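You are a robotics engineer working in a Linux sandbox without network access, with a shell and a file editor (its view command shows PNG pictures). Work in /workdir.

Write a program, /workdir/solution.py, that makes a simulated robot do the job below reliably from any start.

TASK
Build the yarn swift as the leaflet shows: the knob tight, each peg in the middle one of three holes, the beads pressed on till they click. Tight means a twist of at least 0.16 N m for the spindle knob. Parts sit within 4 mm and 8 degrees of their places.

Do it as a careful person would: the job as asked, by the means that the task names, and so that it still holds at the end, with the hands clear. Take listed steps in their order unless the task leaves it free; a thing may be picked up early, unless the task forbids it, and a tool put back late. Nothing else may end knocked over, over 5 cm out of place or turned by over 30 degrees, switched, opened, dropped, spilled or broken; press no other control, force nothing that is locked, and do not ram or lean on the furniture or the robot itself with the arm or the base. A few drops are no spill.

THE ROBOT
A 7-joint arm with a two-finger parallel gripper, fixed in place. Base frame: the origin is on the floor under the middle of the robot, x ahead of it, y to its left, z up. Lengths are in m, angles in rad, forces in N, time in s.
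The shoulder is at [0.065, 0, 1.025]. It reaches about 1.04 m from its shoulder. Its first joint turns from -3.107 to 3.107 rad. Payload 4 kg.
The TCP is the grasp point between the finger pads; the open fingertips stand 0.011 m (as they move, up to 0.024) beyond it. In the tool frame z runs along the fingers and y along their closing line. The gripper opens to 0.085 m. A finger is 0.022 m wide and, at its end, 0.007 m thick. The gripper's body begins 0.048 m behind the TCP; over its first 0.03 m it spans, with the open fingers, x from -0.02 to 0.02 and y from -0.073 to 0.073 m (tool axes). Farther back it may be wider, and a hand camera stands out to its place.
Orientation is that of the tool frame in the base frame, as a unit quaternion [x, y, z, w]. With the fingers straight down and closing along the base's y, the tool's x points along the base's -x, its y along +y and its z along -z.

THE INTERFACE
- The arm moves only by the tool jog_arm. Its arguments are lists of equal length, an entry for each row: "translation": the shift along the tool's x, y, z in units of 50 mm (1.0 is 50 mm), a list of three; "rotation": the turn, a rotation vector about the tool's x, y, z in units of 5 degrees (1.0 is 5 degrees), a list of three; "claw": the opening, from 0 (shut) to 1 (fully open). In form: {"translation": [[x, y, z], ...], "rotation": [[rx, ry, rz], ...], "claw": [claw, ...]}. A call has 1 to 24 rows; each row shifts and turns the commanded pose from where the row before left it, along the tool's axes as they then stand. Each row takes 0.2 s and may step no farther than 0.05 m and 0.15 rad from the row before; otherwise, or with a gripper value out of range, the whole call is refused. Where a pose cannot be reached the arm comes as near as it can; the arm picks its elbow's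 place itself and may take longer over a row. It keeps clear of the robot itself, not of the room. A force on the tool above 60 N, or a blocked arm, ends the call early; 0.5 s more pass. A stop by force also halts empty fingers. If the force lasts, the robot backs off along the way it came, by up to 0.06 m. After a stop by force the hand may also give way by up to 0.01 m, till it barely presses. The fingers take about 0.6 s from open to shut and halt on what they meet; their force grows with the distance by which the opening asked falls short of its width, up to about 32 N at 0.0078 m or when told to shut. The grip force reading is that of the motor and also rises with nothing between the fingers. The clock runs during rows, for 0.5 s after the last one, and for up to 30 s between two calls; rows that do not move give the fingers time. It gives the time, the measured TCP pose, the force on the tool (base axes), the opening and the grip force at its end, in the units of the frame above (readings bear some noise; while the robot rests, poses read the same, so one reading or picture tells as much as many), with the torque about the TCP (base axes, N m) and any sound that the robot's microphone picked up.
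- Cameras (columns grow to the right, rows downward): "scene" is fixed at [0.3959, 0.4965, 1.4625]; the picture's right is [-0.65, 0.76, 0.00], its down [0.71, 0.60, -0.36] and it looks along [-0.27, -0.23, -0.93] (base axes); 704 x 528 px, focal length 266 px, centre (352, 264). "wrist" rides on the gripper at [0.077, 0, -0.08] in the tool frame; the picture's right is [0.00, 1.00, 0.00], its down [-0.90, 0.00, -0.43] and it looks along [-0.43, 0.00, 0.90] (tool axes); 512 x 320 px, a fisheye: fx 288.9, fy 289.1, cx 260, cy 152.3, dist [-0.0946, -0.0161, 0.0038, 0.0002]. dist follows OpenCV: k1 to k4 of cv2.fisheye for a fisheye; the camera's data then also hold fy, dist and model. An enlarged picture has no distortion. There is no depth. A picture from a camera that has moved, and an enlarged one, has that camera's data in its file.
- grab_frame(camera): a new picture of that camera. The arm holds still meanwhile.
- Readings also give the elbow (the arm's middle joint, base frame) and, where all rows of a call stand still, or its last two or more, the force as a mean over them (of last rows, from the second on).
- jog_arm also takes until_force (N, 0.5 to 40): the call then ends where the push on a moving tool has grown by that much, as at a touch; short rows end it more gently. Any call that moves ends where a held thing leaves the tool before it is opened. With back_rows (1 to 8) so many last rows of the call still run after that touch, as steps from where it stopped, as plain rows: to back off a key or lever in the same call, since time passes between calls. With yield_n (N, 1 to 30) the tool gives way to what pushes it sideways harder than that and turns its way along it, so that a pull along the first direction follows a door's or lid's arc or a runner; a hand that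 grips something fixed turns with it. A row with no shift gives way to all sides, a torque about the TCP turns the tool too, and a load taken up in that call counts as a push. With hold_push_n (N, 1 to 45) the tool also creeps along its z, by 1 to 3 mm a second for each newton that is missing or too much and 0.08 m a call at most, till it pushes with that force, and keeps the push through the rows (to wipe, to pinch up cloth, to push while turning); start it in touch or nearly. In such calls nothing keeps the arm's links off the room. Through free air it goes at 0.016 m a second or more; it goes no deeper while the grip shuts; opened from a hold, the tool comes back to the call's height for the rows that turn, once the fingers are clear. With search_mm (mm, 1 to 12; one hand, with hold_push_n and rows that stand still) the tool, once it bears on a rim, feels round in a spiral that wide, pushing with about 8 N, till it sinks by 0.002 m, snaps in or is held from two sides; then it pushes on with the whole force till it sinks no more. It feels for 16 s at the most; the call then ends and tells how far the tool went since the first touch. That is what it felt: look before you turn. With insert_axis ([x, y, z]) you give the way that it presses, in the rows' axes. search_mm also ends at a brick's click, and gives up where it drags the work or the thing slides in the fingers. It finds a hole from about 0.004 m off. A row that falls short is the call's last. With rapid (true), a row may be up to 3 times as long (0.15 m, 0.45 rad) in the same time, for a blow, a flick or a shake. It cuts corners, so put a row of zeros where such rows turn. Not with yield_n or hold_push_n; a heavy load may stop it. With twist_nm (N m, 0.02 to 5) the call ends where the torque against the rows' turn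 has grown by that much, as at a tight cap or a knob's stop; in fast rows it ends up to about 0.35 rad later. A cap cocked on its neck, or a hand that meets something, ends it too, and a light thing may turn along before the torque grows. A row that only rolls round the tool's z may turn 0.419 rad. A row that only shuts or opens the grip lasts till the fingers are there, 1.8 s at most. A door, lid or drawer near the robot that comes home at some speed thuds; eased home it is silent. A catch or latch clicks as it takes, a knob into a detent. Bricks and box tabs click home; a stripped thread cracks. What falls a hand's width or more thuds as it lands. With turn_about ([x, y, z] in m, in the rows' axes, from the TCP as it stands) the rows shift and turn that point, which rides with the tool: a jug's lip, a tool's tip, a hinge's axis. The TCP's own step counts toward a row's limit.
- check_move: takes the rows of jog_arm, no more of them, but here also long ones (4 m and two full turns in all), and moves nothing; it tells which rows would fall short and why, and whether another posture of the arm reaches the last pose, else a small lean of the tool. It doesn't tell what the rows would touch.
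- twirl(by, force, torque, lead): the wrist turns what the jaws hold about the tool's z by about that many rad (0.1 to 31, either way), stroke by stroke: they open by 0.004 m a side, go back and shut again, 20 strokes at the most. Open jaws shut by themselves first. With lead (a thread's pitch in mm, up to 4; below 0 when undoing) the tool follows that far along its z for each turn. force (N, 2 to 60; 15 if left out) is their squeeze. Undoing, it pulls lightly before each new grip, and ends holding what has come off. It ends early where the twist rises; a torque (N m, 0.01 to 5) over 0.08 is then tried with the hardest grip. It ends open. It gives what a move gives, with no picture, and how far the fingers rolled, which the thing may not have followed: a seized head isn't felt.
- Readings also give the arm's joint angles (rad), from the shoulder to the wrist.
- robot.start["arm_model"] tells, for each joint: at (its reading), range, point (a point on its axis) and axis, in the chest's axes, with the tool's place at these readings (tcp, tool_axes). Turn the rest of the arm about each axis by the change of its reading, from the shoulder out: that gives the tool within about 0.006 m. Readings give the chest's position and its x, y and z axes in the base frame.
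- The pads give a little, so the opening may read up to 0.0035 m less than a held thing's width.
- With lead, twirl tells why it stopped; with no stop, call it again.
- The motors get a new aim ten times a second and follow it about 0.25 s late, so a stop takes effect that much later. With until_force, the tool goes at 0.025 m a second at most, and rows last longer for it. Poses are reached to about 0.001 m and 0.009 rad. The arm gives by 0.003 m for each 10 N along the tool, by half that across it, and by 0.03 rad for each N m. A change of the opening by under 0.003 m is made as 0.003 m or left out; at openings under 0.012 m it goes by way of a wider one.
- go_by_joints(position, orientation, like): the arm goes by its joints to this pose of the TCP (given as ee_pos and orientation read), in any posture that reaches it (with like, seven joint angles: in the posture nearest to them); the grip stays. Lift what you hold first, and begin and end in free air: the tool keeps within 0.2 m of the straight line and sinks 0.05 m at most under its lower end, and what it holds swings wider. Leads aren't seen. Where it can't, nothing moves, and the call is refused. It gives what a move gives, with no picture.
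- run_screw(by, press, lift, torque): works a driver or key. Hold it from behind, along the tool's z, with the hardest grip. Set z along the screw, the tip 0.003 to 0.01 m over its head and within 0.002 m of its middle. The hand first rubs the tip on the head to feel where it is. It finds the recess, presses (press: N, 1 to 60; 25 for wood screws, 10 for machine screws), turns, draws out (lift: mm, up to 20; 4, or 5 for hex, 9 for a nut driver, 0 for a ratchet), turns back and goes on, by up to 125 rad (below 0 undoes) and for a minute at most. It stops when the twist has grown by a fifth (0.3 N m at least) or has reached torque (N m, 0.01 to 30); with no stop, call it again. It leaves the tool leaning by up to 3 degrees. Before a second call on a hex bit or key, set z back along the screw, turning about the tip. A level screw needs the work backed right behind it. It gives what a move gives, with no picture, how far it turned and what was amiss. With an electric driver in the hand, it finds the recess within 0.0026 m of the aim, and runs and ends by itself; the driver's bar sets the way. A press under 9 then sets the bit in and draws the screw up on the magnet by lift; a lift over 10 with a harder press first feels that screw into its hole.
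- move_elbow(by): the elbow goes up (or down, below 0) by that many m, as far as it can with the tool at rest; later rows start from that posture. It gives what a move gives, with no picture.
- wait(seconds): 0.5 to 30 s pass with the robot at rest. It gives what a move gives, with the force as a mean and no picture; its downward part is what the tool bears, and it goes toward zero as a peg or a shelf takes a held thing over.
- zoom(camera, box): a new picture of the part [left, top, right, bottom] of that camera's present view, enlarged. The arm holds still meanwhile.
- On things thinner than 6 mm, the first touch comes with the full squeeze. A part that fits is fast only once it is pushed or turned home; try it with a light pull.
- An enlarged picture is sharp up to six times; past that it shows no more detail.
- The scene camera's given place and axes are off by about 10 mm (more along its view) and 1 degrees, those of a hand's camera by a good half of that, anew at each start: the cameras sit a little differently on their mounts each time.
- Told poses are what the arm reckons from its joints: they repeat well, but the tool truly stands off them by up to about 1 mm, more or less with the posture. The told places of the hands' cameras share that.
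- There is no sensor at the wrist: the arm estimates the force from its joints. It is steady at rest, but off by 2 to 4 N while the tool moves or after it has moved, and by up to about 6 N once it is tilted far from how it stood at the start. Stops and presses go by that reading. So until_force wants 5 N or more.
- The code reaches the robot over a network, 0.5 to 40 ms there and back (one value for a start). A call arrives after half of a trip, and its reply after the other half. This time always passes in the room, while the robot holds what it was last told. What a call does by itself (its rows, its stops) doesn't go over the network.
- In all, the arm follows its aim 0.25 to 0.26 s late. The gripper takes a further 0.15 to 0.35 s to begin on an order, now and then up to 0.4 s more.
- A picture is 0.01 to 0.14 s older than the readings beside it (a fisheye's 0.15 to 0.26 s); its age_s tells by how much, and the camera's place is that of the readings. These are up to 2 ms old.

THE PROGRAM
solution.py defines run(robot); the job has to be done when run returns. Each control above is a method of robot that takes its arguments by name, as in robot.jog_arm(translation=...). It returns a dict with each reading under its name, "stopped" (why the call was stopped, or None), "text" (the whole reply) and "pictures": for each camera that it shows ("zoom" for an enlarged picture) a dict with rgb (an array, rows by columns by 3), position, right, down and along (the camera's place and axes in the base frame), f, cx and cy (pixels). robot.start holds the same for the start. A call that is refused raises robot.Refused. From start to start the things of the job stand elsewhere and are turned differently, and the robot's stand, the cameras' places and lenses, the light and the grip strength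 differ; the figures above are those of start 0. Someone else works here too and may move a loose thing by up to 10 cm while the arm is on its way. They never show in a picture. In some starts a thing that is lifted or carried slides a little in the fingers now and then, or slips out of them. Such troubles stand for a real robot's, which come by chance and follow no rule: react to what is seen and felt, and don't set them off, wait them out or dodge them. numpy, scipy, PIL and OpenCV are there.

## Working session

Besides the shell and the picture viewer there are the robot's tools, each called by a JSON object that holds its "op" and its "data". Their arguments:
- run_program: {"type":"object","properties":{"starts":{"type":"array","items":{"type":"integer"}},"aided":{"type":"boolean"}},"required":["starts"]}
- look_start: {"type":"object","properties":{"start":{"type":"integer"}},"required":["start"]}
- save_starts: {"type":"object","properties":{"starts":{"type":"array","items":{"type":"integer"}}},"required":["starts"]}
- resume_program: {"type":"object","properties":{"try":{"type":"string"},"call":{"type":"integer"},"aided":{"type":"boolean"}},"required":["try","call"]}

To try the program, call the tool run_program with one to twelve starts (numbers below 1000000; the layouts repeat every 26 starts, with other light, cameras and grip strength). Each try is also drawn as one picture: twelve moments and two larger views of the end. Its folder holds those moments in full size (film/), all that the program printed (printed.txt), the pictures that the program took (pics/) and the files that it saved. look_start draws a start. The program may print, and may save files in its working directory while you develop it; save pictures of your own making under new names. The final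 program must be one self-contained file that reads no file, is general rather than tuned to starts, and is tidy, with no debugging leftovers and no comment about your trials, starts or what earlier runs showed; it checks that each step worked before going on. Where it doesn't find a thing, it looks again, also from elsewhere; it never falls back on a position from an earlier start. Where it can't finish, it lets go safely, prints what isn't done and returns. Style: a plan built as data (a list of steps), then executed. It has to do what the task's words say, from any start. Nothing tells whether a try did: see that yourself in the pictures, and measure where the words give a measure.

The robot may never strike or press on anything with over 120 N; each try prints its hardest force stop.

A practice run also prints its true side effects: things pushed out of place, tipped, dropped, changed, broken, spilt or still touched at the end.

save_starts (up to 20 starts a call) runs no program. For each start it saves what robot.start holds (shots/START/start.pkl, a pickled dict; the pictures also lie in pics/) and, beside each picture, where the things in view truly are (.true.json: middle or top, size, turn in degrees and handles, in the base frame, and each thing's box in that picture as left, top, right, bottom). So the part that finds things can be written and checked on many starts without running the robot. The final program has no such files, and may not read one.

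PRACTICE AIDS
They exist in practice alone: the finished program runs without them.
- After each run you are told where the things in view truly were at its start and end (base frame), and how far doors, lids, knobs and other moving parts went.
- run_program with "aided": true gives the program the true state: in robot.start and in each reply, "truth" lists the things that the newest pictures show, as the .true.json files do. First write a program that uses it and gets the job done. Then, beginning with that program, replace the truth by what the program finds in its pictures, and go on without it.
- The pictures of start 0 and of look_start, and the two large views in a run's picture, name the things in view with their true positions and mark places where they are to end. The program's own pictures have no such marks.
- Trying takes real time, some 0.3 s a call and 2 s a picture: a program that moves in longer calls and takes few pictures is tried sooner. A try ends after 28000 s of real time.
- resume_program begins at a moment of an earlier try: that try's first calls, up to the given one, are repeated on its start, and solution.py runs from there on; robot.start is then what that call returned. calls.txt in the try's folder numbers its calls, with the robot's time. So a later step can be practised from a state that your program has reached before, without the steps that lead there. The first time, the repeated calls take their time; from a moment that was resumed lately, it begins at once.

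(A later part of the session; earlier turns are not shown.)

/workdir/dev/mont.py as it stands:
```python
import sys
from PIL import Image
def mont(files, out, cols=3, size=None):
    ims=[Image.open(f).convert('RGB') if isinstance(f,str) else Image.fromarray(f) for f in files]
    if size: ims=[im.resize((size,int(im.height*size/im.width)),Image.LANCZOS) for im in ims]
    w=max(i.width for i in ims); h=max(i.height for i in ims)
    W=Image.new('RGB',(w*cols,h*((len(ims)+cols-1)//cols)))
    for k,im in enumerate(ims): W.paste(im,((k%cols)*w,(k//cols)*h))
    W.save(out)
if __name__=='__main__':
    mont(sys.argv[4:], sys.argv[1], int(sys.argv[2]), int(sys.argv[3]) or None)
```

View /tmp/m.jpg

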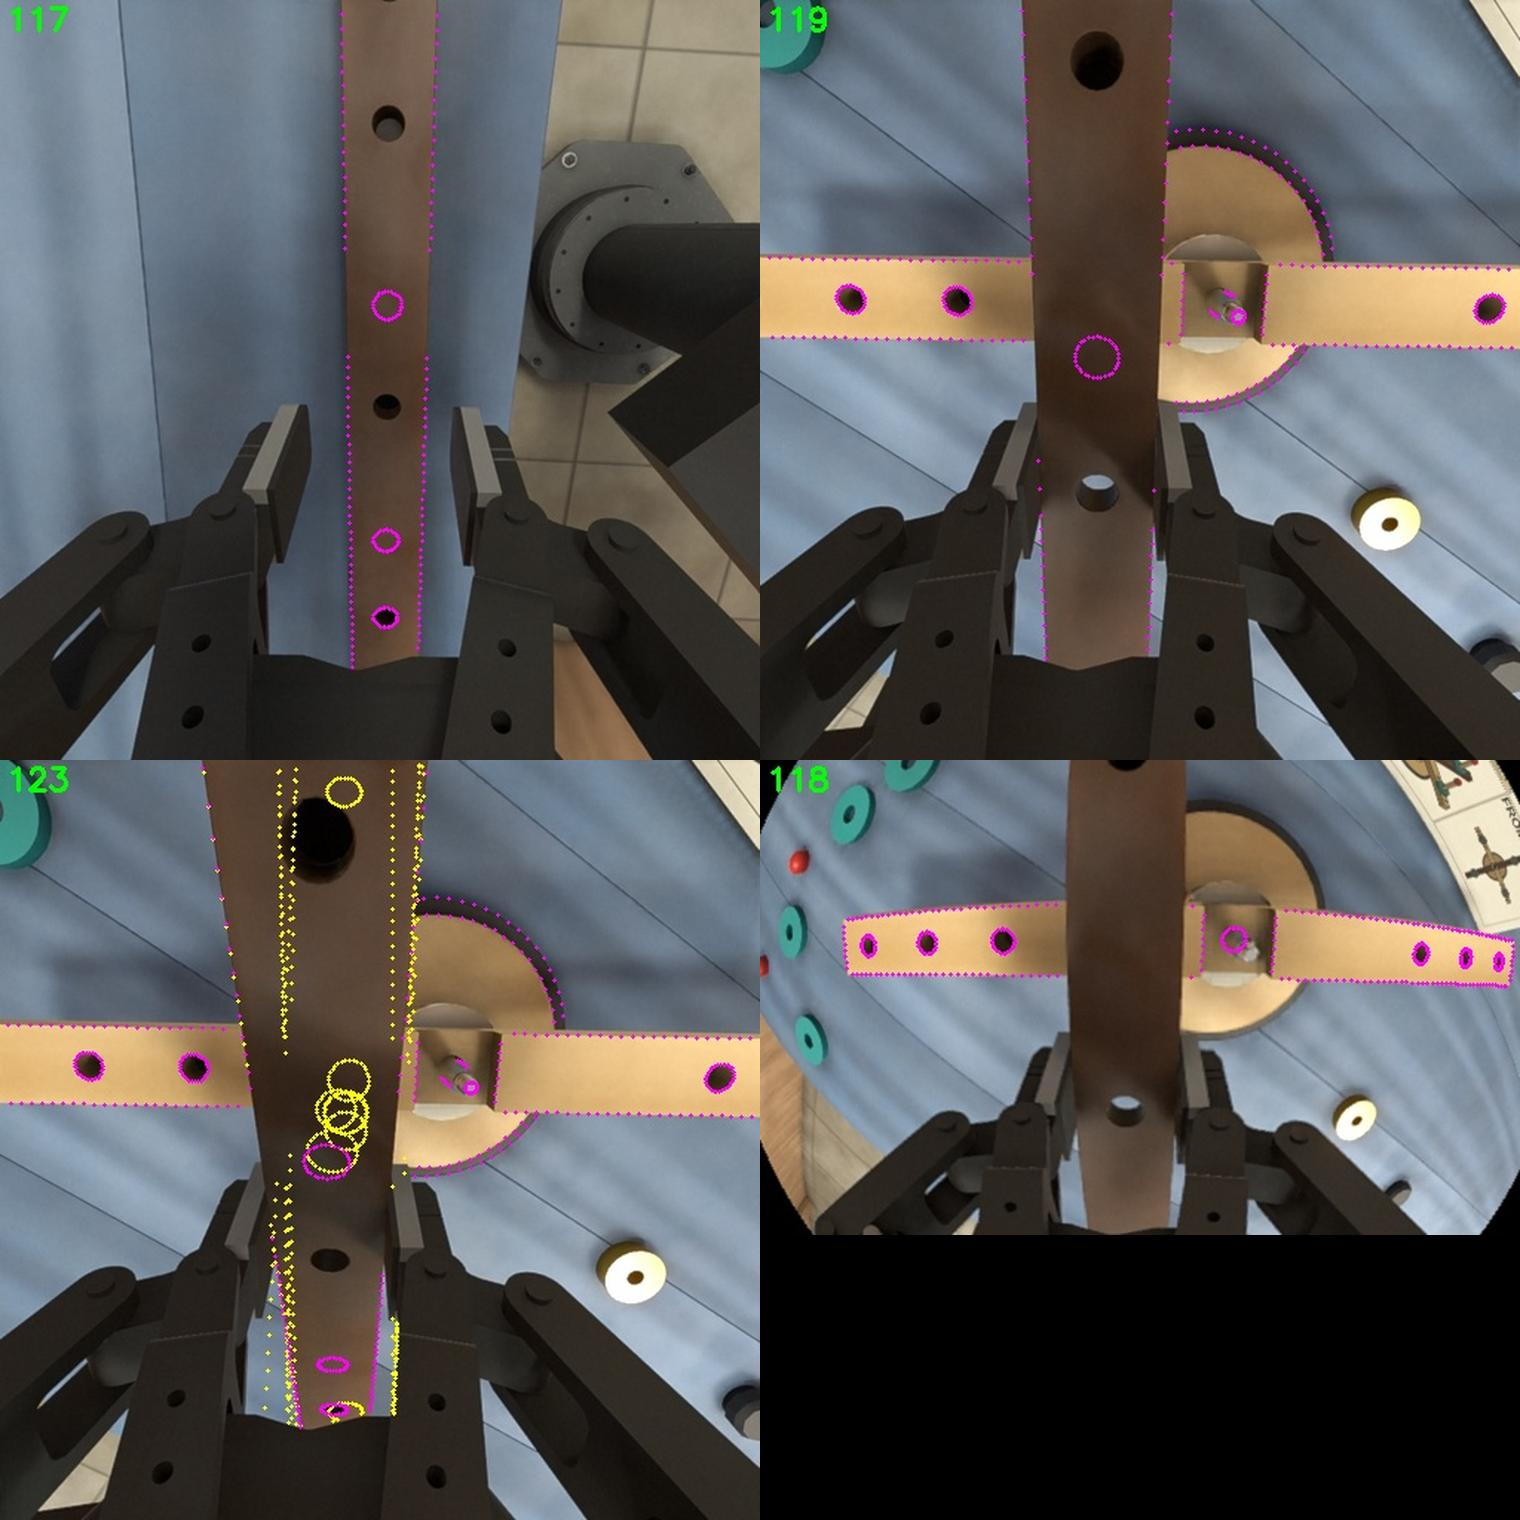

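```bash
cd /workdir; d=runs/041_start12; grep -n "dark arm q\|THING\|^==" $d/log.txt | head -70 | cut -c1-150; sed -n 3,177p $d/log.txt | grep -v "^   t" | tail -32 | cut -c1-150
```

```text
2:== find the table  t=0
3:== calibrate the hand camera  t=0
178:== calibrate the hand camera  t=128
355:== find the parts  t=256
390:   v90 dark arm q0.67 n226 at [303.93 257.76  -2.63] d [-8.43  7.49 -2.63] rot [ 0.    0.   -0.28]
391:   v90 dark arm q0.64 n288 at [216.72 339.28  -0.29] d [ 7.78 -5.9  -0.29] rot [ 0.    0.   -0.27]
464:   THING pale arm [246.67 407.49 740.  ] 135.2
465:   THING ball bearing [413.16 363.61 740.  ] 180.0
466:   THING peg bead [304.67 438.73 740.  ] 180.0
467:   THING peg bead [299.52 491.1  740.  ] 180.0
468:   THING base [389.25 587.25 740.  ] 69.8
469:   THING yarn rest disc [ 24.95 546.91 740.  ] 135.0
470:   THING peg bead [207.87 594.46 740.  ] 45.0
471:   THING yarn rest disc [ 33.44 649.87 740.  ] 135.0
472:   THING dark arm [304.12 258.41 740.  ] 137.2
473:   THING spindle knob [566.63 299.59 740.  ] -168.2
474:   THING brass collar [372.69 421.82 740.  ] 90.0
475:   THING thrust washer [687.36 307.03 740.  ] 45.0
476:   THING peg bead [ 58.53 708.62 740.  ] 135.0
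477:   THING yarn rest disc [138.15 721.36 740.  ] 90.0
478:   THING yarn rest disc [202.32 740.4  740.  ] 45.0
479:   THING peg rack [611.43  56.09 740.  ] 170.5
480:   THING yarn peg [639.93  76.71 744.7 ] 0.0
481:   THING yarn peg [631.69  27.31 744.7 ] 0.0
482:   THING yarn peg [590.51  85.   744.7 ] 0.0
483:   THING yarn peg [582.25  35.53 744.7 ] 0.0
484:== make room round the base  t=331
521:   THING pale arm [246.67 407.49 740.  ] 135.2
522:   THING ball bearing [413.16 363.61 740.  ] 180.0
523:   THING peg bead [304.67 438.73 740.  ] 180.0
524:   THING peg bead [299.52 491.1  740.  ] 180.0
525:   THING base [389.25 587.25 740.  ] 69.8
526:   THING yarn rest disc [ 24.95 546.91 740.  ] 135.0
527:   THING peg bead [-52.45 632.33 740.  ] 104.8
528:   THING yarn rest disc [ 33.44 649.87 740.  ] 135.0
529:   THING dark arm [304.12 258.41 740.  ] 137.2
530:   THING spindle knob [566.63 299.59 740.  ] -168.2
531:   THING brass collar [490.51 423.94 740.  ] 30.0
532:   THING thrust washer [687.36 307.03 740.  ] 45.0
533:   THING peg bead [ 58.53 708.62 740.  ] 135.0
534:   THING yarn rest disc [138.15 721.36 740.  ] 90.0
535:   THING yarn rest disc [202.32 740.4  740.  ] 45.0
536:   THING peg rack [611.43  56.09 740.  ] 170.5
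537:   THING yarn peg [639.93  76.71 744.7 ] 0.0
538:   THING yarn peg [631.69  27.31 744.7 ] 0.0
539:   THING yarn peg [590.51  85.   744.7 ] 0.0
540:   THING yarn peg [582.25  35.53 744.7 ] 0.0
541:== ball bearing on the spindle  t=400
573:== thrust washer on the bearing  t=447
601:== pale arm, notch up  t=486
638:== dark arm across it, notch down  t=537
648:   v117 dark arm q0.67 n208 at [303.85 258.53  -1.33] d [-0.27  0.11 -1.33] rot [ 0.    0.   -0.03]
660:   v119 dark arm q0.63 n90 at [343.61 589.77 127.13] d [-0.44 -3.32 -0.89] rot [ 0.05 -0.19  0.1 ]
678:== dark arm across it, notch down  t=635
688:   v123 dark arm q0.18 n87 at [348.08 596.3  127.67] d [ 4.15 -0.43 -0.44] rot [-2.04  0.44 -0.3 ]
689:   v123 dark arm q0.22 n87 at [347.68 595.12 124.53] d [ 3.75 -1.62 -3.58] rot [-2.47  0.51  0.07]
690:   v123 dark arm q0.27 n95 at [346.96 590.49 121.79] d [ 3.   -6.24 -0.32] rot [-0.25 -0.21  0.25]
691:   v123 dark arm q0.22 n87 at [349.35 599.44 118.88] d [ 5.97  5.37 -3.57] rot [ 2.79 -0.64 -0.67]
692:   v123 dark arm q0.45 n127 at [345.95 599.63 146.25] d [ 1.72  1.44 12.04] rot [ 2.94 -0.26  2.  ]
693:   v123 dark arm q0.12 n129 at [343.14 585.88 119.09] d [ 0.65 -4.08  1.98] rot [-1.64  0.14  0.01]
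694:   v123 dark arm q0.65 n193 at [343.95 596.86 138.43] d [-0.29 -1.48 -2.58] rot [-2.77  0.77 -0.02]
714:== dark arm across it, notch down  t=728
716:== dark arm across it, notch down  t=728
718:== dark arm across it, notch down  t=728
720:== dark arm across it, notch down  t=728
722:== dark arm across it, notch down  t=728
724:== dark arm across it, notch down  t=728
   v30 yarn rest disc q1.00 n80 at [197.16 744.04  -8.02] d [ 0.76  0.24 -8.02] rot [0. 0. 0.]
   v31 yarn rest disc q0.99 n80 at [104.82 631.92  -8.63] d [-3.64  5.55 -8.63] rot [0. 0. 0.]
   v31 yarn rest disc q0.99 n80 at [104.82 631.92  -8.63] d [ -3.64   5.56 -14.63] rot [0. 0. 0.]
   v31 yarn rest disc q0.99 n80 at [104.82 631.92  -8.63] d [-3.64  5.55 -2.63] rot [0. 0. 0.]
   v32 yarn rest disc q0.04 n70 at [108.8  656.79  -9.42] d [ 3.98 24.87 -0.79] rot [0. 0. 0.]
   v32 yarn rest disc q0.04 n68 at [107.69 659.71  -9.98] d [ 2.87 27.8  -7.35] rot [0. 0. 0.]
   v32 yarn rest disc q0.04 n80 at [107.31 626.74 -13.82] d [ 2.49 -5.18  0.81] rot [0. 0. 0.]
   v33 yarn rest disc q0.06 n80 at [ 75.84 635.28  62.27] d [-28.98   3.36  70.9 ] rot [0. 0. 0.]
   v33 yarn rest disc q0.04 n80 at [ 88.98 639.11  -2.03] d [-15.84   7.19   0.6 ] rot [0. 0. 0.]
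   v33 yarn rest disc q0.05 n80 at [ 87.25 642.25 -13.21] d [-17.57  10.34   1.42] rot [0. 0. 0.]
   v34 yarn rest disc q0.05 n80 at [121.31 616.03  -8.54] d [ 16.48 -15.89   0.09] rot [0. 0. 0.]
   v34 yarn rest disc q0.04 n80 at [117.45 617.58 -10.55] d [ 12.62 -14.34  -7.92] rot [0. 0. 0.]
   v34 yarn rest disc q0.07 n80 at [119.21 616.29 -12.64] d [ 14.38 -15.63   1.99] rot [0. 0. 0.]
   v35 yarn rest disc q0.05 n80 at [ 91.93 621.04  -6.12] d [-12.89 -10.88   2.51] rot [0. 0. 0.]
   v35 yarn rest disc q0.04 n80 at [ 92.46 619.2   -3.56] d [-12.36 -12.72  -0.93] rot [0. 0. 0.]
   v35 yarn rest disc q0.04 n80 at [ 91.93 621.79 -13.36] d [-12.9  -10.13   1.27] rot [0. 0. 0.]
   v36 yarn rest disc q0.05 n80 at [100.99 633.95  23.86] d [-3.83  2.03 32.49] rot [0. 0. 0.]
   v36 yarn rest disc q0.03 n80 at [ 98.6  631.    -0.72] d [-6.23 -0.91  1.91] rot [0. 0. 0.]
   v36 yarn rest disc q0.05 n80 at [ 98.39 628.57 -15.17] d [-6.43 -3.35 -0.54] rot [0. 0. 0.]
   v37 yarn rest disc q0.05 n80 at [ 92.37 640.16  -9.11] d [-12.45   8.25  -0.48] rot [0. 0. 0.]
   v37 yarn rest disc q0.04 n80 at [ 91.24 639.44  -1.11] d [-13.58   7.52   1.53] rot [0. 0. 0.]
   v37 yarn rest disc q0.04 n80 at [ 89.79 644.64 -20.41] d [-15.03  12.72  -5.78] rot [0. 0. 0.]
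   v38 yarn rest disc q0.05 n80 at [118.96 616.65  -7.37] d [ 14.13 -15.27   1.26] rot [0. 0. 0.]
   v38 yarn rest disc q0.06 n80 at [120.85 618.87  -3.59] d [ 16.03 -13.05  -0.96] rot [0. 0. 0.]
   v38 yarn rest disc q0.05 n80 at [116.13 614.   -16.09] d [ 11.31 -17.92  -1.46] rot [0. 0. 0.]
   v39 yarn rest disc q0.07 n80 at [103.94 644.11   8.79] d [-0.88 12.19 17.42] rot [0. 0. 0.]
   v39 yarn rest disc q0.05 n74 at [100.41 647.2    3.12] d [-4.41 15.28  5.75] rot [0. 0. 0.]
   v39 yarn rest disc q0.10 n80 at [104.36 644.11  10.23] d [-0.47 12.19 24.86] rot [0. 0. 0.]
   v40 yarn rest disc q0.06 n80 at [ 88.94 637.02  -5.61] d [-15.88   5.1    3.02] rot [0. 0. 0.]
   v40 yarn rest disc q0.06 n80 at [ 89.68 636.68  -4.22] d [-15.14   4.76  -1.58] rot [0. 0. 0.]
   v40 yarn rest disc q0.04 n80 at [106.08 638.61 -13.7 ] d [1.26 6.69 0.93] rot [0. 0. 0.]
calibrate the hand camera: too few views of the disc
```

```bash
cd /workdir; d=runs/041_start5; awk '/== bead 3 on/{f=1} f' $d/log.txt | sed 's/ el \[.*q \[[^]]*\]//' | grep -v "^   t" | cut -c1-160 | head -90
```

```text
== bead 3 on its peg  t=1409
   v171 peg bead q0.95 n57 at [109.38 599.4    1.85] d [ 0.44 -0.06  1.85] rot [0. 0. 0.]
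   v172 cross q0.63 n314 at [471.13 518.35  62.  ] d [-0.03 -0.31  0.  ] rot [ 0.    0.   -0.42]
   v173 cross q0.65 n312 at [471.19 518.31  62.  ] d [ 0.06 -0.04  0.  ] rot [ 0.    0.   -0.01]
   v174 peg bead q0.93 n44 at [326.25 517.21 188.26] d [0.01 0.21 0.26] rot [ 1.99 -1.46  0.  ]
   v174 yarn peg q0.45 n100 at [339.62 533.11  70.03] d [  6.39 -11.7    2.4 ] rot [-8.03 -4.16  0.  ]
   v175 cross q0.61 n320 at [471.36 517.95  62.  ] d [ 0.16 -0.35  0.  ] rot [0.   0.   0.01]
   v176 yarn peg q0.39 n94 at [333.56 542.78  69.04] d [ 0.16 -1.65  1.41] rot [-0.4  0.  -0. ]
   v177 cross q0.64 n358 at [471.73 518.63  62.  ] d [0.37 0.68 0.  ] rot [0.   0.   0.36]
   v178 cross q0.63 n357 at [471.69 518.59  62.  ] d [-0.04 -0.05  0.  ] rot [ 0.  0. -0.]
   v179 yarn peg q0.88 n94 at [336.9  554.49  72.17] d [ 3.33 10.27  4.54] rot [ 7.42 -2.52 -0.  ]
   v180 yarn peg q0.85 n94 at [436.89 381.42  68.38] d [0.36 0.59 1.55] rot [ 0.36 -0.85  0.  ]
   v181 yarn rest disc q0.92 n50 at [606.49 479.66  84.2 ] d [-0.98 -1.15  0.21] rot [0.25 0.03 0.  ]
   v182 yarn rest disc q0.98 n51 at [506.38 651.85  85.59] d [-2.36 -1.99  1.58] rot [ 0.19  0.17 -0.  ]
   v183 yarn rest disc q1.00 n41 at [337.47 556.19  84.67] d [-0.19 -0.29  0.68] rot [ 0.39 -0.03  0.  ]
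   v184 yarn rest disc q1.00 n42 at [436.48 381.6   85.29] d [-0.45 -0.47  1.28] rot [-0.    0.34 -0.  ]
   v185 peg bead q0.96 n46 at [604.23 479.56 161.72] d [-4.15 -1.07  1.96] rot [ 0.03 -3.11 -0.  ]
   v186 cross q0.62 n216 at [470.48 518.37  62.  ] d [-1.2  -0.22  0.  ] rot [ 0.    0.   -0.13]
   v187 peg bead q0.82 n50 at [506.83 651.59 161.62] d [-0.52 -1.18  1.82] rot [-0.06 -1.01 -0.  ]
bead 3 on its peg: the swift isn't where it was
== bead 3 on its peg  t=1466
   v188 cross q0.65 n310 at [471.32 518.18  62.  ] d [ 0.84 -0.19  0.  ] rot [ 0.    0.   -0.18]
   v189 peg bead q0.93 n42 at [326.67 516.69 187.85] d [ 0.01  0.03 -0.18] rot [ 0.53 -0.34  0.01]
   v189 yarn peg q0.41 n100 at [337.97 530.17  70.78] d [  4.63 -14.36   3.15] rot [-9.86 -2.93 -0.  ]
   v190 cross q0.60 n318 at [471.53 518.11  62.  ] d [ 0.21 -0.06  0.  ] rot [ 0.    0.   -0.09]
   v191 yarn peg q0.44 n94 at [331.93 543.81  63.8 ] d [-1.66 -0.88 -3.83] rot [-0.07 -0.59  0.  ]
   v192 cross q0.64 n358 at [471.41 518.87  62.  ] d [-0.12  0.75  0.  ] rot [0.   0.   0.37]
   v193 cross q0.65 n357 at [471.39 518.81  62.  ] d [-0.02 -0.06  0.  ] rot [0.   0.   0.03]
   v194 yarn peg q0.89 n94 at [336.69 554.66  71.85] d [ 3.42 10.25  4.22] rot [ 7.34 -2.5   0.  ]
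   v195 yarn peg q0.87 n94 at [436.31 382.    68.4 ] d [0.05 0.96 1.57] rot [ 0.45 -0.71 -0.  ]
   v196 yarn rest disc q0.94 n50 at [606.36 479.93  83.91] d [-0.81 -1.13 -0.08] rot [ 0.11 -0.    0.  ]
   v197 yarn rest disc q0.98 n51 at [506.12 652.02  85.46] d [-2.3  -2.04  1.45] rot [ 0.27  0.13 -0.  ]
   v198 yarn rest disc q1.00 n41 at [337.24 556.49  84.5 ] d [-0.13 -0.2   0.5 ] rot [ 0.45 -0.03  0.  ]
   v199 yarn rest disc q1.00 n42 at [436.11 381.83  85.54] d [-0.54 -0.45  1.52] rot [0.03 0.29 0.  ]
   v200 peg bead q0.98 n46 at [604.66 479.82 160.92] d [-3.43 -1.05  1.15] rot [ 0.03 -2.32 -0.  ]
   v201 cross q0.61 n215 at [470.5 518.6  62. ] d [-0.89 -0.21  0.  ] rot [ 0.    0.   -0.13]
   v202 peg bead q0.88 n50 at [506.93 651.93 161.28] d [-0.42 -1.08  1.48] rot [-0.23 -0.83 -0.  ]
bead 3 on its peg: the swift isn't where it was
== bead 3 on its peg  t=1494
   v203 cross q0.65 n316 at [471.18 518.36  62.  ] d [ 0.67 -0.24  0.  ] rot [ 0.    0.   -0.15]
   v204 peg bead q0.95 n43 at [325.98 517.26 187.42] d [-0.04 -0.13 -0.37] rot [ 0.34 -0.15  0.01]
   v204 yarn peg q0.45 n100 at [328.27 529.36  71.48] d [ -4.91 -15.27   3.85] rot [-10.47   3.5   -0.  ]
   v205 cross q0.61 n319 at [471.35 517.96  62.  ] d [ 0.18 -0.4   0.  ] rot [ 0.   0.  -0.1]
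   v206 yarn peg q0.48 n94 at [331.88 545.2   63.99] d [-1.52  0.73 -3.64] rot [ 0.8  -0.47  0.  ]
   v207 cross q0.63 n358 at [471.71 518.63  62.  ] d [0.36 0.68 0.  ] rot [0.   0.   0.36]
   v208 cross q0.64 n357 at [471.63 518.7   62.  ] d [-0.08  0.06  0.  ] rot [0.   0.   0.04]
   v209 yarn peg q0.85 n94 at [336.8  554.47  72.21] d [ 3.31 10.22  4.58] rot [ 7.37 -2.51  0.  ]
   v210 yarn peg q0.89 n94 at [436.14 381.81  68.72] d [-0.41  0.9   1.9 ] rot [ 0.48 -0.59 -0.  ]
   v211 yarn rest disc q0.92 n49 at [606.7  479.56  83.97] d [-0.73 -1.43 -0.02] rot [ 0.16 -0.1   0.  ]
   v212 yarn rest disc q0.98 n51 at [506.53 652.13  85.3 ] d [-2.08 -1.83  1.29] rot [0.17 0.14 0.  ]
   v213 yarn rest disc q1.00 n41 at [337.36 556.13  85.07] d [-0.22 -0.39  1.08] rot [ 0.5 -0.1 -0. ]
   v214 yarn rest disc q1.00 n42 at [436.25 381.66  85.68] d [-0.69 -0.5   1.66] rot [0.06 0.3  0.  ]
   v215 peg bead q0.98 n46 at [604.69 479.63 161.65] d [-3.65 -1.18  1.88] rot [ 0.05 -4.78 -0.  ]
   v216 cross q0.59 n217 at [470.56 518.7   62.  ] d [-1.07 -0.    0.  ] rot [ 0.    0.   -0.14]
   v217 peg bead q0.96 n50 at [506.59 651.53 161.76] d [-0.8  -1.58  1.95] rot [-3.72  1.94 -0.  ]
bead 3 on its peg: the swift isn't where it was
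== bead 3 on its peg  t=1522
   v218 cross q0.63 n318 at [471.4  518.28  62.  ] d [ 0.85 -0.41  0.  ] rot [ 0.    0.   -0.21]
   v219 peg bead q0.93 n43 at [326.48 517.43 187.98] d [-0.02 -0.03 -0.02] rot [-0.05  0.06 -0.  ]
   v219 yarn peg q0.42 n100 at [330.16 531.54  70.64] d [ -3.27 -13.13   3.01] rot [-8.94  2.33 -0.  ]
   v220 cross q0.61 n319 at [471.52 517.79  62.  ] d [ 0.12 -0.49  0.  ] rot [ 0.    0.   -0.05]
   v221 yarn peg q0.45 n94 at [328.52 544.12  59.36] d [-5.05 -0.19 -8.27] rot [ 0.16  0.   -0.  ]
   v222 cross q0.64 n358 at [471.54 518.78  62.  ] d [0.02 0.99 0.  ] rot [0.   0.   0.34]
   v223 cross q0.65 n358 at [471.53 518.74  62.  ] d [-0.02 -0.04  0.  ] rot [0.   0.   0.01]
   v224 yarn peg q0.85 n94 at [336.67 554.71  72.04] d [ 3.25 10.29  4.41] rot [ 7.38 -2.51 -0.  ]
   v225 yarn peg q0.87 n94 at [436.1  381.99  68.91] d [-0.23  0.99  2.09] rot [ 0.48 -0.67 -0.  ]
   v226 yarn rest disc q0.90 n50 at [606.27 479.7   84.33] d [-1.02 -1.22  0.33] rot [ 0.23 -0.06  0.  ]
   v227 yarn rest disc q0.98 n51 at [506.04 651.89  85.84] d [-2.59 -2.09  1.83] rot [0.22 0.2  0.  ]
   v228 yarn rest disc q1.00 n41 at [337.2  556.32  84.88] d [-0.32 -0.36  0.88] rot [ 0.22 -0.01 -0.  ]
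   v229 yarn rest disc q1.00 n42 at [436.12 381.77  85.76] d [-0.6  -0.47  1.75] rot [0.01 0.37 0.  ]
   v230 peg bead q0.96 n46 at [604.15 479.79 161.77] d [-4.06 -0.94  2.01] rot [-0.08 -3.63 -0.  ]
   v231 cross q0.60 n217 at [470.31 518.63  62.  ] d [-1.22 -0.11  0.  ] rot [ 0.    0.   -0.08]
   v232 peg bead q0.96 n50 at [506.4  651.66 161.81] d [-0.71 -1.39  2.  ] rot [-3.26  1.46 -0.  ]
bead 3 on its peg: the swift isn't where it was
== bead 3 on its peg  t=1550
   v233 cross q0.63 n315 at [471.06 518.13  62.  ] d [ 0.75 -0.5   0.  ] rot [ 0.    0.   -0.22]
   v234 peg bead q0.95 n43 at [326.14 517.25 187.49] d [ 0.    0.02 -0.1 ] rot [ 0.17 -0.07  0.  ]
   v234 yarn peg q0.41 n100 at [338.52 529.17  71.07] d [  5.43 -15.36   3.44] rot [-10.51  -3.47   0.  ]
   v235 cross q0.60 n320 at [471.66 518.03  62.  ] d [ 0.61 -0.1   0.  ] rot [ 0.    0.   -0.05]
   v236 yarn peg q0.41 n94 at [335.24 543.49  68.71] d [ 1.53 -1.06  1.08] rot [-0.01 -0.83 -0.  ]
   v237 cross q0.67 n357 at [471.49 518.65  62.  ] d [-0.18  0.62  0.  ] rot [0.   0.   0.32]
   v238 cross q0.65 n356 at [471.46 518.63  62.  ] d [-0.02 -0.02  0.  ] rot [0.   0.   0.01]
   v239 yarn peg q0.88 n94 at [336.65 554.58  72.02] d [ 3.29 10.24  4.39] rot [ 7.36 -2.49 -0.  ]
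   v240 yarn peg q0.88 n94 at [436.28 381.72  68.77] d [0.05 0.83 1.95] rot [ 0.4  -0.73  0.  ]
   v241 yarn rest disc q0.96 n49 at [606.11 479.61  84.38] d [-1.11 -1.15  0.38] rot [ 0.2  -0.02  0.  ]
   v242 yarn rest disc q0.98 n54 at [506.41 652.21  85.09] d [-2.2  -1.64  1.08] rot [ 0.25  0.16 -0.  ]
   v243 yarn rest disc q1.00 n41 at [337.2  556.11  84.95] d [-0.27 -0.5   0.95] rot [0.17 0.05 0.  ]
   v244 yarn rest disc q1.00 n42 at [436.19 381.58  85.59] d [-0.42 -0.55  1.58] rot [-0.05  0.36  0.  ]
   v245 peg bead q0.98 n46 at [607.28 479.76 158.78] d [-0.86 -0.81 -0.98] rot [-0.03 -0.59 -0.  ]
   v246 cross q0.61 n217 at [470.44 518.45  62.  ] d [-1.02 -0.18  0.  ] rot [ 0.    0.   -0.03]
```

```bash
cd /workdir; d=runs/041_start4; awk '/== peg 2 in/{f=1} f' $d/log.txt | sed 's/ el \[.*q \[[^]]*\]//' | cut -c1-200 | head -75
```

```text
== peg 2 in its middle hole  t=766
   t769.1 [630.4 467.3 207.3] F [-1.4  2.  -0.3] w25.5  
   t771.7 [594.  264.8 202.3] F [-1.6  2.3 -1.1] w25.5  
   t773.3 [554.4 178.4 200.1] F [-0.7  1.6 -0.3] w25.5  
   t775.0 [554.6 178.9 200.1] F [-1.8  1.4  1.1] w84.7  
   t776.0 [554.6 178.9 200. ] F [-1.7  1.2  1.2] w84.7  
   t777.7 [554.6 178.9 200. ] F [-1.7  1.2  1.3] w25.3  
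   t779.6 [591.5 189.6 148.4] F [-1.8  1.3 -0.5] w25.3  
   t780.6 [591.5 189.6 148.5] F [-1.9  1.3 -0.4] w25.3  
   v97 yarn peg q0.54 n104 at [596.5  190.23  11.67] d [0.1  0.14 6.97] rot [0. 0. 0.]
   t782.5 [589.9 187.6 129.5] F [-1.6  1.3  0.7] w25.3  
   t785.4 [590.  188.9  87.6] F [-0.3  2.7  0.1] w25.3  
   t786.5 [590.  188.9  87.7] F [-0.1  2.7  0.3] w13.6  
   t788.2 [590.1 189.  121.4] F [-1.4  2.6 -0.9] w13.6  
   t790.0 [590.  188.8 218. ] F [-0.8  1.4 -0.5] w13.6  
   t794.5 [538.7 535.1 217.3] F [-1.6  1.1 -0.5] w13.6  
   t796.2 [482.7 634.2 217.9] F [-1.  -0.2 -1.1] w13.6  
   t797.1 [483.1 634.5 187. ] F [0.  0.3 1. ] w13.6  
   t798.2 [482.8 634.4 186.6] F [-1.9  0.1 -0.2] w13.6  
   v98 cross q0.95 n128 at [491.99 537.02  62.  ] d [-1.51 -0.31  0.  ] rot [0.   0.   0.03]
   t799.3 [482.8 634.4 186.7] F [-1.9  0.4 -0.3] w13.6  
   v99 yarn peg q0.79 n106 at [482.61 641.12 106.13] d [-0.01  1.3   2.43] rot [-0.12 -0.26 -0.  ]
   v99 dark arm q0.97 n114 at [492.39 536.77  62.  ] d [ 0.4  -0.25  0.  ] rot [ 0.    0.   -0.04]
   t801.6 [477.8 668.5 176.9] F [-1.1  1.   0. ] w13.6  
   t802.9 [478.5 669.5 168.6] F [-1.2  0.1  0.9] w13.6  
   t804.0 [478.5 669.5 168.8] F [-1.1  0.2  0.7] w13.6  
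   t805.1 [478.  669.2 168.2] F [-0.9  0.5 -0.1] w13.6  
   t807.4 [477.8 669.1 149.1] F [-0.8  0.2  1.1] w13.6  
   t808.8 [477.6 669.1 146.9] F [ 0.5 -0.2  3. ] w13.6  
   t809.8 [477.6 669.2 147. ] F [ 0.4 -0.3  3. ] w13.6  
   v100 cross q0.82 n74 at [494.55 536.96  62.  ] d [2.16 0.19 0.  ] rot [0.   0.   1.11]
   DROP yarn peg true z 0.855 tilt 0 est -0.3 [0, 1]
   t811.0 [477.6 669.2 146.9] F [0.6 0.  2.3] w25.5  
   t813.1 [477.5 669.7 209.5] F [-1.8  1.1 -1.3] w25.5  {'heard': 'thud'}
   t814.1 [477.5 669.7 209. ] F [-2.3  1.1 -1.4] w25.5  
   v101 cross q0.78 n108 at [492.08 536.87  62.  ] d [-2.47 -0.09  0.  ] rot [0.   0.   1.04]
   t815.2 [477.6 669.7 209.2] F [-2.   1.1 -1.4] w25.5  
   v102 cross q0.81 n106 at [492.22 536.86  62.  ] d [ 0.14 -0.01  0.  ] rot [0.   0.   0.02]
   t816.3 [477.6 669.7 209.2] F [-2.2  1.1 -1.2] w25.5  
   v103 yarn peg q0.07 n104 at [474.36 679.25  67.37] d [2.7  3.9  0.57] rot [0.03 0.61 0.  ]
   t819.0 [443.1 621.  245.5] F [-0.7  1.9 -0.6] w25.5  
   t820.9 [417.2 583.6 273.1] F [-1.1  2.4 -0.4] w25.5  
   t822.0 [417.3 583.6 273. ] F [-0.9  2.6 -0.6] w25.5  
   v104 cross q0.60 n268 at [490.24 537.35  62.  ] d [-1.98  0.49  0.  ] rot [ 0.    0.   -1.39]
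   t823.0 [417.4 583.6 273. ] F [-1.1  2.3 -0.7] w25.5  
   v105 cross q0.59 n271 at [490.35 537.37  62.  ] d [0.11 0.02 0.  ] rot [0.   0.   0.01]
   t824.1 [417.3 583.6 273. ] F [-1.1  2.5 -0.7] w25.5  
   v106 yarn peg q0.12 n104 at [466.15 670.07  68.94] d [-6.98 -6.24  2.14] rot [-1.46  1.38 -0.  ]
   t827.1 [462.8 580.9 273.5] F [-0.7  2.8 -0.1] w25.5  
   t829.5 [508.3 576.3 273. ] F [-2.1 -0.1 -1.4] w25.5  
   t830.5 [508.4 576.1 272.8] F [-2.2 -0.2 -1.3] w25.5  
   v107 cross q0.72 n215 at [489.43 537.32  62.  ] d [-0.92 -0.06  0.  ] rot [0.   0.   0.11]
   t831.6 [508.4 576.1 272.8] F [-2.3  0.  -1.2] w25.5  
   v108 yarn peg q0.22 n104 at [461.23 678.98  65.71] d [-10.7    2.76  -1.09] rot [ 1.75  6.13 -0.  ]
   t835.4 [457.7 611.2 273.2] F [-0.7  1.8 -0.1] w25.5  
   t838.9 [412.8 637.2 273.6] F [-0.7  2.7 -0.5] w25.5  
   t841.1 [367.6 659.  272.9] F [-0.2  2.9 -1. ] w25.5  
   t842.1 [367.6 659.  273.1] F [-0.1  2.7 -1. ] w25.5  
   v109 cross q0.61 n345 at [491.61 537.1   62.  ] d [ 2.18 -0.21  0.  ] rot [ 0.    0.   -0.07]
   t843.2 [367.6 659.  273. ] F [-0.3  2.6 -1.1] w25.5  
   v110 yarn peg q0.03 n104 at [470.44 676.2   66.8 ] d [-3.86  0.17 -0.  ] rot [-0.58 -0.05 -0.  ]
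peg 2 in its middle hole: the yarn peg isn't in its place
== peg 2 in its middle hole  t=843
   t846.3 [539.7 414.  238.9] F [-2.3  2.9 -0.6] w25.5  
   t848.9 [575.2 132.5 200.4] F [-1.1  2.1 -1.3] w25.5  
   t850.6 [575.2 132.6 200.3] F [-1.2  2.3 -1.5] w84.7  
   t851.6 [575.2 132.6 200.3] F [-1.1  2.3 -1.4] w84.7  
   t852.7 [575.2 132.6 200.3] F [-1.2  2.3 -1.4] w84.7  
   v111 yarn peg q0.14 n104 at [594.02 191.69   4.94] d [-2.46  1.6   0.24] rot [0. 0. 0.]
   v111 yarn peg q0.12 n104 at [569.42 147.04   4.83] d [-3.2   0.89  0.13] rot [0. 0. 0.]
   t854.5 [575.2 132.6 200.3] F [-1.1  2.2 -1.3] w24.9  
   t855.7 [612.1 123.5 148.3] F [-2.1  2.2 -0.3] w24.9  
   t856.8 [612.1 123.4 148.8] F [-2.3  1.9 -0.4] w24.9  
   v112 yarn peg q0.50 n104 at [616.56 122.17  11.87] d [ 0.05 -0.09  7.17] rot [0. 0. 0.]
   t858.6 [609.9 124.  130. ] F [-1.1  2.9 -0.6] w24.9  
```

```bash
cd /workdir; grep -h "DROP yarn peg" runs/041_start*/log.txt | cut -c1-100; for s in 2 5 10; do echo "## $s"; awk '/== disc 1 over/{f=1} f' runs/041_start$s/log.txt | grep "^==\|yarn peg q\|^[a-z]" | head -42 | cut -c1-140; done
```

```text
   DROP yarn peg true z 0.857 tilt 0 est 0.7 [0, 0]
   DROP yarn peg true z 0.857 tilt 0 est 0.4 [0, 0]
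   DROP yarn peg true z 0.858 tilt 0 est 0.3 [0, 0]
   DROP yarn peg true z 0.857 tilt 0 est 0.6 [0, 0]
   DROP yarn peg true z 0.858 tilt 0 est -0.2 [0, 0]
   DROP yarn peg true z 0.857 tilt 0 est 0.5 [0, 0]
   DROP yarn peg true z 0.857 tilt 0 est 0.0 [0, 0]
   DROP yarn peg true z 0.857 tilt 0 est 0.2 [0, 0]
   DROP yarn peg true z 0.857 tilt 1 est 0.3 [0, 0]
   DROP yarn peg true z 0.858 tilt 0 est 0.5 [0, 0]
   DROP yarn peg true z 0.858 tilt 0 est 0.1 [0, 0]
   DROP yarn peg true z 0.857 tilt 0 est 0.7 [0, 0]
   DROP yarn peg true z 0.856 tilt 0 est 0.0 [1, 0]
   DROP yarn peg true z 0.855 tilt 0 est -0.3 [0, 1]
   DROP yarn peg true z 0.856 tilt 0 est 0.5 [0, 1]
   DROP yarn peg true z 0.857 tilt 0 est -0.0 [0, 0]
   DROP yarn peg true z 0.858 tilt 0 est 0.4 [0, 0]
   DROP yarn peg true z 0.856 tilt 0 est -0.5 [0, 1]
   DROP yarn peg true z 0.857 tilt 0 est 0.5 [0, 0]
   DROP yarn peg true z 0.857 tilt 1 est 0.1 [0, 0]
   DROP yarn peg true z 0.858 tilt 0 est 0.8 [0, 0]
   DROP yarn peg true z 0.858 tilt 0 est 0.5 [0, 0]
   DROP yarn peg true z 0.858 tilt 0 est 0.5 [0, 0]
   DROP yarn peg true z 0.858 tilt 0 est 0.3 [0, 0]
   DROP yarn peg true z 0.856 tilt 0 est -0.1 [1, 0]
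   DROP yarn peg true z 0.857 tilt 0 est -0.0 [0, 0]
   DROP yarn peg true z 0.858 tilt 0 est 0.3 [0, 0]
   DROP yarn peg true z 0.857 tilt 0 est 0.1 [0, 0]
## 2
== disc 1 over its peg  t=888
   v134 yarn peg q0.58 n104 at [701.88 417.12  66.79] d [ 0.45 -0.04 -0.01] rot [-0.02 -0.72  0.  ]
== disc 2 over its peg  t=936
   v140 yarn peg q0.94 n104 at [570.14 566.03  66.81] d [ 0.45 -1.61  0.01] rot [-0.43 -0.08 -0.  ]
== disc 3 over its peg  t=988
   v146 yarn peg q0.87 n104 at [420.97 437.37  66.81] d [ 0.68 -1.13  0.01] rot [-0.49  0.31  0.  ]
== disc 4 over its peg  t=1038
   v153 yarn peg q0.77 n104 at [551.03 287.25  66.8 ] d [-0.68 -0.85  0.  ] rot [-0.06  0.08 -0.  ]
== bead 1 on its peg  t=1088
   v159 yarn peg q0.88 n40 at [663.57 415.44  74.22] d [-38.47  -1.45   7.43] rot [-0.65 22.04 -0.  ]
   v161 yarn peg q0.76 n100 at [699.99 417.01  72.82] d [-1.63  0.2   6.03] rot [-0.08  0.13  0.  ]
   v162 yarn peg q0.75 n100 at [571.45 564.39  72.83] d [-1.01 -0.9   6.02] rot [ 0.79 -0.09 -0.  ]
   v164 yarn peg q0.77 n100 at [420.84 437.79  71.41] d [-1.28 -0.24  4.6 ] rot [ 0.8  -0.64 -0.  ]
   v165 yarn peg q0.87 n94 at [550.9  287.64  69.44] d [ 1.02 -0.59  2.64] rot [-0.31 -1.02  0.  ]
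bead 1 on its peg: the swift isn't where it was
== bead 1 on its peg  t=1151
   v174 yarn peg q1.00 n24 at [702.09 416.99  66.79] d [-0.25  0.13 -0.  ] rot [ 0.02  0.02 -0.  ]
== bead 1 pressed till it clicks  t=1173
== bead 2 on its peg  t=1199
   v182 yarn peg q0.96 n72 at [568.28 566.9   66.78] d [-1.28  0.9  -0.03] rot [ 0.52  0.5  -0.  ]
== bead 2 pressed till it clicks  t=1241
== bead 3 on its peg  t=1273
   v191 yarn peg q0.50 n48 at [420.95 436.17  66.84] d [ 0.78 -1.65  0.03] rot [-0.68 -0.05 -0.  ]
== bead 3 pressed till it clicks  t=1313
== bead 4 on its peg  t=1342
   v200 yarn peg q0.65 n72 at [549.87 289.69  66.77] d [ 1.11  2.02 -0.03] rot [ 0.91 -0.78  0.  ]
== bead 4 pressed till it clicks  t=1386
== check the discs and beads  t=1413
== hand clear  t=1427
## 5
== disc 1 over its peg  t=1004
   v127 yarn peg q0.80 n104 at [606.55 478.72  66.8 ] d [ 0.68 -0.64 -0.  ] rot [ 0.24 -0.01  0.  ]
== disc 2 over its peg  t=1061
   v134 yarn peg q0.79 n104 at [508.55 653.    66.82] d [ 0.21 -0.84  0.02] rot [-0.56  0.07  0.  ]
== disc 3 over its peg  t=1109
   v141 yarn peg q0.58 n104 at [333.75 546.97  67.63] d [ -3.24 -11.04   0.83] rot [-6.93  2.47 -0.  ]
== disc 4 over its peg  t=1158
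disc 4 over its peg: the part slipped out of the fingers
== disc 4 over its peg  t=1182
   v150 yarn peg q0.88 n104 at [434.45 381.62  66.82] d [ 1.5  -2.71  0.02] rot [-0.7   0.24 -0.  ]
== bead 1 on its peg  t=1252
   v156 yarn peg q0.81 n72 at [604.77 478.24  66.78] d [-1.6   0.36 -0.02] rot [ 0.11  0.78 -0.  ]
== bead 1 pressed till it clicks  t=1297
== bead 2 on its peg  t=1327
   v165 yarn peg q0.83 n100 at [508.37 653.44  66.81] d [ 0.1   0.3  -0.01] rot [ 0.49 -0.15 -0.  ]
== bead 2 pressed till it clicks  t=1373
== bead 3 on its peg  t=1409
   v174 yarn peg q0.45 n100 at [339.62 533.11  70.03] d [  6.39 -11.7    2.4 ] rot [-8.03 -4.16  0.  ]
   v176 yarn peg q0.39 n94 at [333.56 542.78  69.04] d [ 0.16 -1.65  1.41] rot [-0.4  0.  -0. ]
   v179 yarn peg q0.88 n94 at [336.9  554.49  72.17] d [ 3.33 10.27  4.54] rot [ 7.42 -2.52 -0.  ]
   v180 yarn peg q0.85 n94 at [436.89 381.42  68.38] d [0.36 0.59 1.55] rot [ 0.36 -0.85  0.  ]
bead 3 on its peg: the swift isn't where it was
== bead 3 on its peg  t=1466
   v189 yarn peg q0.41 n100 at [337.97 530.17  70.78] d [  4.63 -14.36   3.15] rot [-9.86 -2.93 -0.  ]
   v191 yarn peg q0.44 n94 at [331.93 543.81  63.8 ] d [-1.66 -0.88 -3.83] rot [-0.07 -0.59  0.  ]
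   v194 yarn peg q0.89 n94 at [336.69 554.66  71.85] d [ 3.42 10.25  4.22] rot [ 7.34 -2.5   0.  ]
   v195 yarn peg q0.87 n94 at [436.31 382.    68.4 ] d [0.05 0.96 1.57] rot [ 0.45 -0.71 -0.  ]
bead 3 on its peg: the swift isn't where it was
== bead 3 on its peg  t=1494
   v204 yarn peg q0.45 n100 at [328.27 529.36  71.48] d [ -4.91 -15.27   3.85] rot [-10.47   3.5   -0.  ]
   v206 yarn peg q0.48 n94 at [331.88 545.2   63.99] d [-1.52  0.73 -3.64] rot [ 0.8  -0.47  0.  ]
   v209 yarn peg q0.85 n94 at [336.8  554.47  72.21] d [ 3.31 10.22  4.58] rot [ 7.37 -2.51  0.  ]
   v210 yarn peg q0.89 n94 at [436.14 381.81  68.72] d [-0.41  0.9   1.9 ] rot [ 0.48 -0.59 -0.  ]
bead 3 on its peg: the swift isn't where it was
== bead 3 on its peg  t=1522
   v219 yarn peg q0.42 n100 at [330.16 531.54  70.64] d [ -3.27 -13.13   3.01] rot [-8.94  2.33 -0.  ]
   v221 yarn peg q0.45 n94 at [328.52 544.12  59.36] d [-5.05 -0.19 -8.27] rot [ 0.16  0.   -0.  ]
   v224 yarn peg q0.85 n94 at [336.67 554.71  72.04] d [ 3.25 10.29  4.41] rot [ 7.38 -2.51 -0.  ]
   v225 yarn peg q0.87 n94 at [436.1  381.99  68.91] d [-0.23  0.99  2.09] rot [ 0.48 -0.67 -0.  ]
bead 3 on its peg: the swift isn't where it was
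== bead 3 on its peg  t=1550
   v234 yarn peg q0.41 n100 at [338.52 529.17  71.07] d [  5.43 -15.36   3.44] rot [-10.51  -3.47   0.  ]
## 10
== disc 1 over its peg  t=890
   v109 yarn peg q0.76 n104 at [457.49 583.55  66.8 ] d [ 0.11 -0.35  0.  ] rot [-0.1  0.3 -0. ]
== disc 2 over its peg  t=942
   v116 yarn peg q0.92 n104 at [295.79 695.15  66.81] d [ 1.05 -1.23  0.01] rot [-0.52 -0.02 -0.  ]
== disc 3 over its peg  t=998
   v122 yarn peg q0.76 n104 at [181.37 534.    66.81] d [-0.5   0.02  0.01] rot [-0.25  0.36 -0.  ]
== disc 4 over its peg  t=1049
   v128 yarn peg q0.79 n104 at [344.7  420.52  66.83] d [-0.26 -1.45  0.03] rot [-0.17  0.8  -0.  ]
== bead 1 on its peg  t=1098
   v134 yarn peg q0.88 n40 at [421.38 571.05  75.04] d [-36.91 -12.92   8.24] rot [-7.11 21.1   0.  ]
   v136 yarn peg q0.69 n100 at [455.88 583.49  73.53] d [-1.75 -0.13  6.73] rot [ 0.04 -0.5   0.  ]
   v137 yarn peg q0.81 n100 at [294.48 694.78  73.36] d [-1.2  -0.51  6.54] rot [1.25 0.43 0.  ]
   v138 yarn peg q0.85 n74 at [182.82 535.08  71.55] d [1.23 1.43 4.74] rot [-0.01  0.16 -0.  ]
   v140 yarn peg q0.86 n100 at [345.43 419.59  72.18] d [ 2.7  -1.51  5.35] rot [ 0.49 -0.77 -0.  ]
bead 1 on its peg: the swift isn't where it was
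== bead 1 on its peg  t=1161
   v148 yarn peg q1.00 n24 at [457.81 583.44  66.8 ] d [ 0.51 -0.39  0.  ] rot [0.01 0.   0.  ]
== bead 1 pressed till it clicks  t=1182
== bead 2 on its peg  t=1210
   v157 yarn peg q0.67 n48 at [295.06 657.34  74.49] d [ -0.52 -37.97   7.68] rot [-21.79  -0.13  -0.  ]
   v159 yarn peg q0.89 n100 at [294.59 694.58  73.06] d [-1.04 -0.92  6.24] rot [0.95 0.31 0.  ]
   v160 yarn peg q0.80 n86 at [181.41 536.05  72.5 ] d [1.1  1.32 5.69] rot [-0.2   0.61  0.  ]
   v162 yarn peg q0.89 n100 at [343.36 419.26  72.49] d [ 1.92 -1.99  5.67] rot [ 0.46 -0.8   0.  ]
bead 2 on its peg: the swift isn't where it was
== bead 2 on its peg  t=1274
   v172 yarn peg q1.00 n24 at [294.56 694.86  66.81] d [-0.74 -0.36 -0.  ] rot [ 0.    0.03 -0.  ]
== bead 2 pressed till it clicks  t=1293
== bead 3 on its peg  t=1328
   v181 yarn peg q0.67 n72 at [180.61 537.88  66.78] d [ 0.55  1.11 -0.03] rot [ 0.69 -0.2   0.  ]
== bead 3 pressed till it clicks  t=1377
== bead 4 on its peg  t=1405
   v190 yarn peg q0.81 n100 at [341.99 419.44  66.82] d [ 1.73  0.01 -0.  ] rot [-0.05 -0.68  0.  ]
== bead 4 pressed till it clicks  t=1451
== check the discs and beads  t=1477
== hand clear  t=1498
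```

```bash
cd /workdir; d=runs/041_start5; e=runs/041_start4; python3 dev/mont.py /tmp/m.jpg 3 600 $d/v174.jpg $d/v176.jpg $d/v179.jpg $e/v097.jpg $e/v099.jpg $e/v112.jpg
```

```text
(no output)
```

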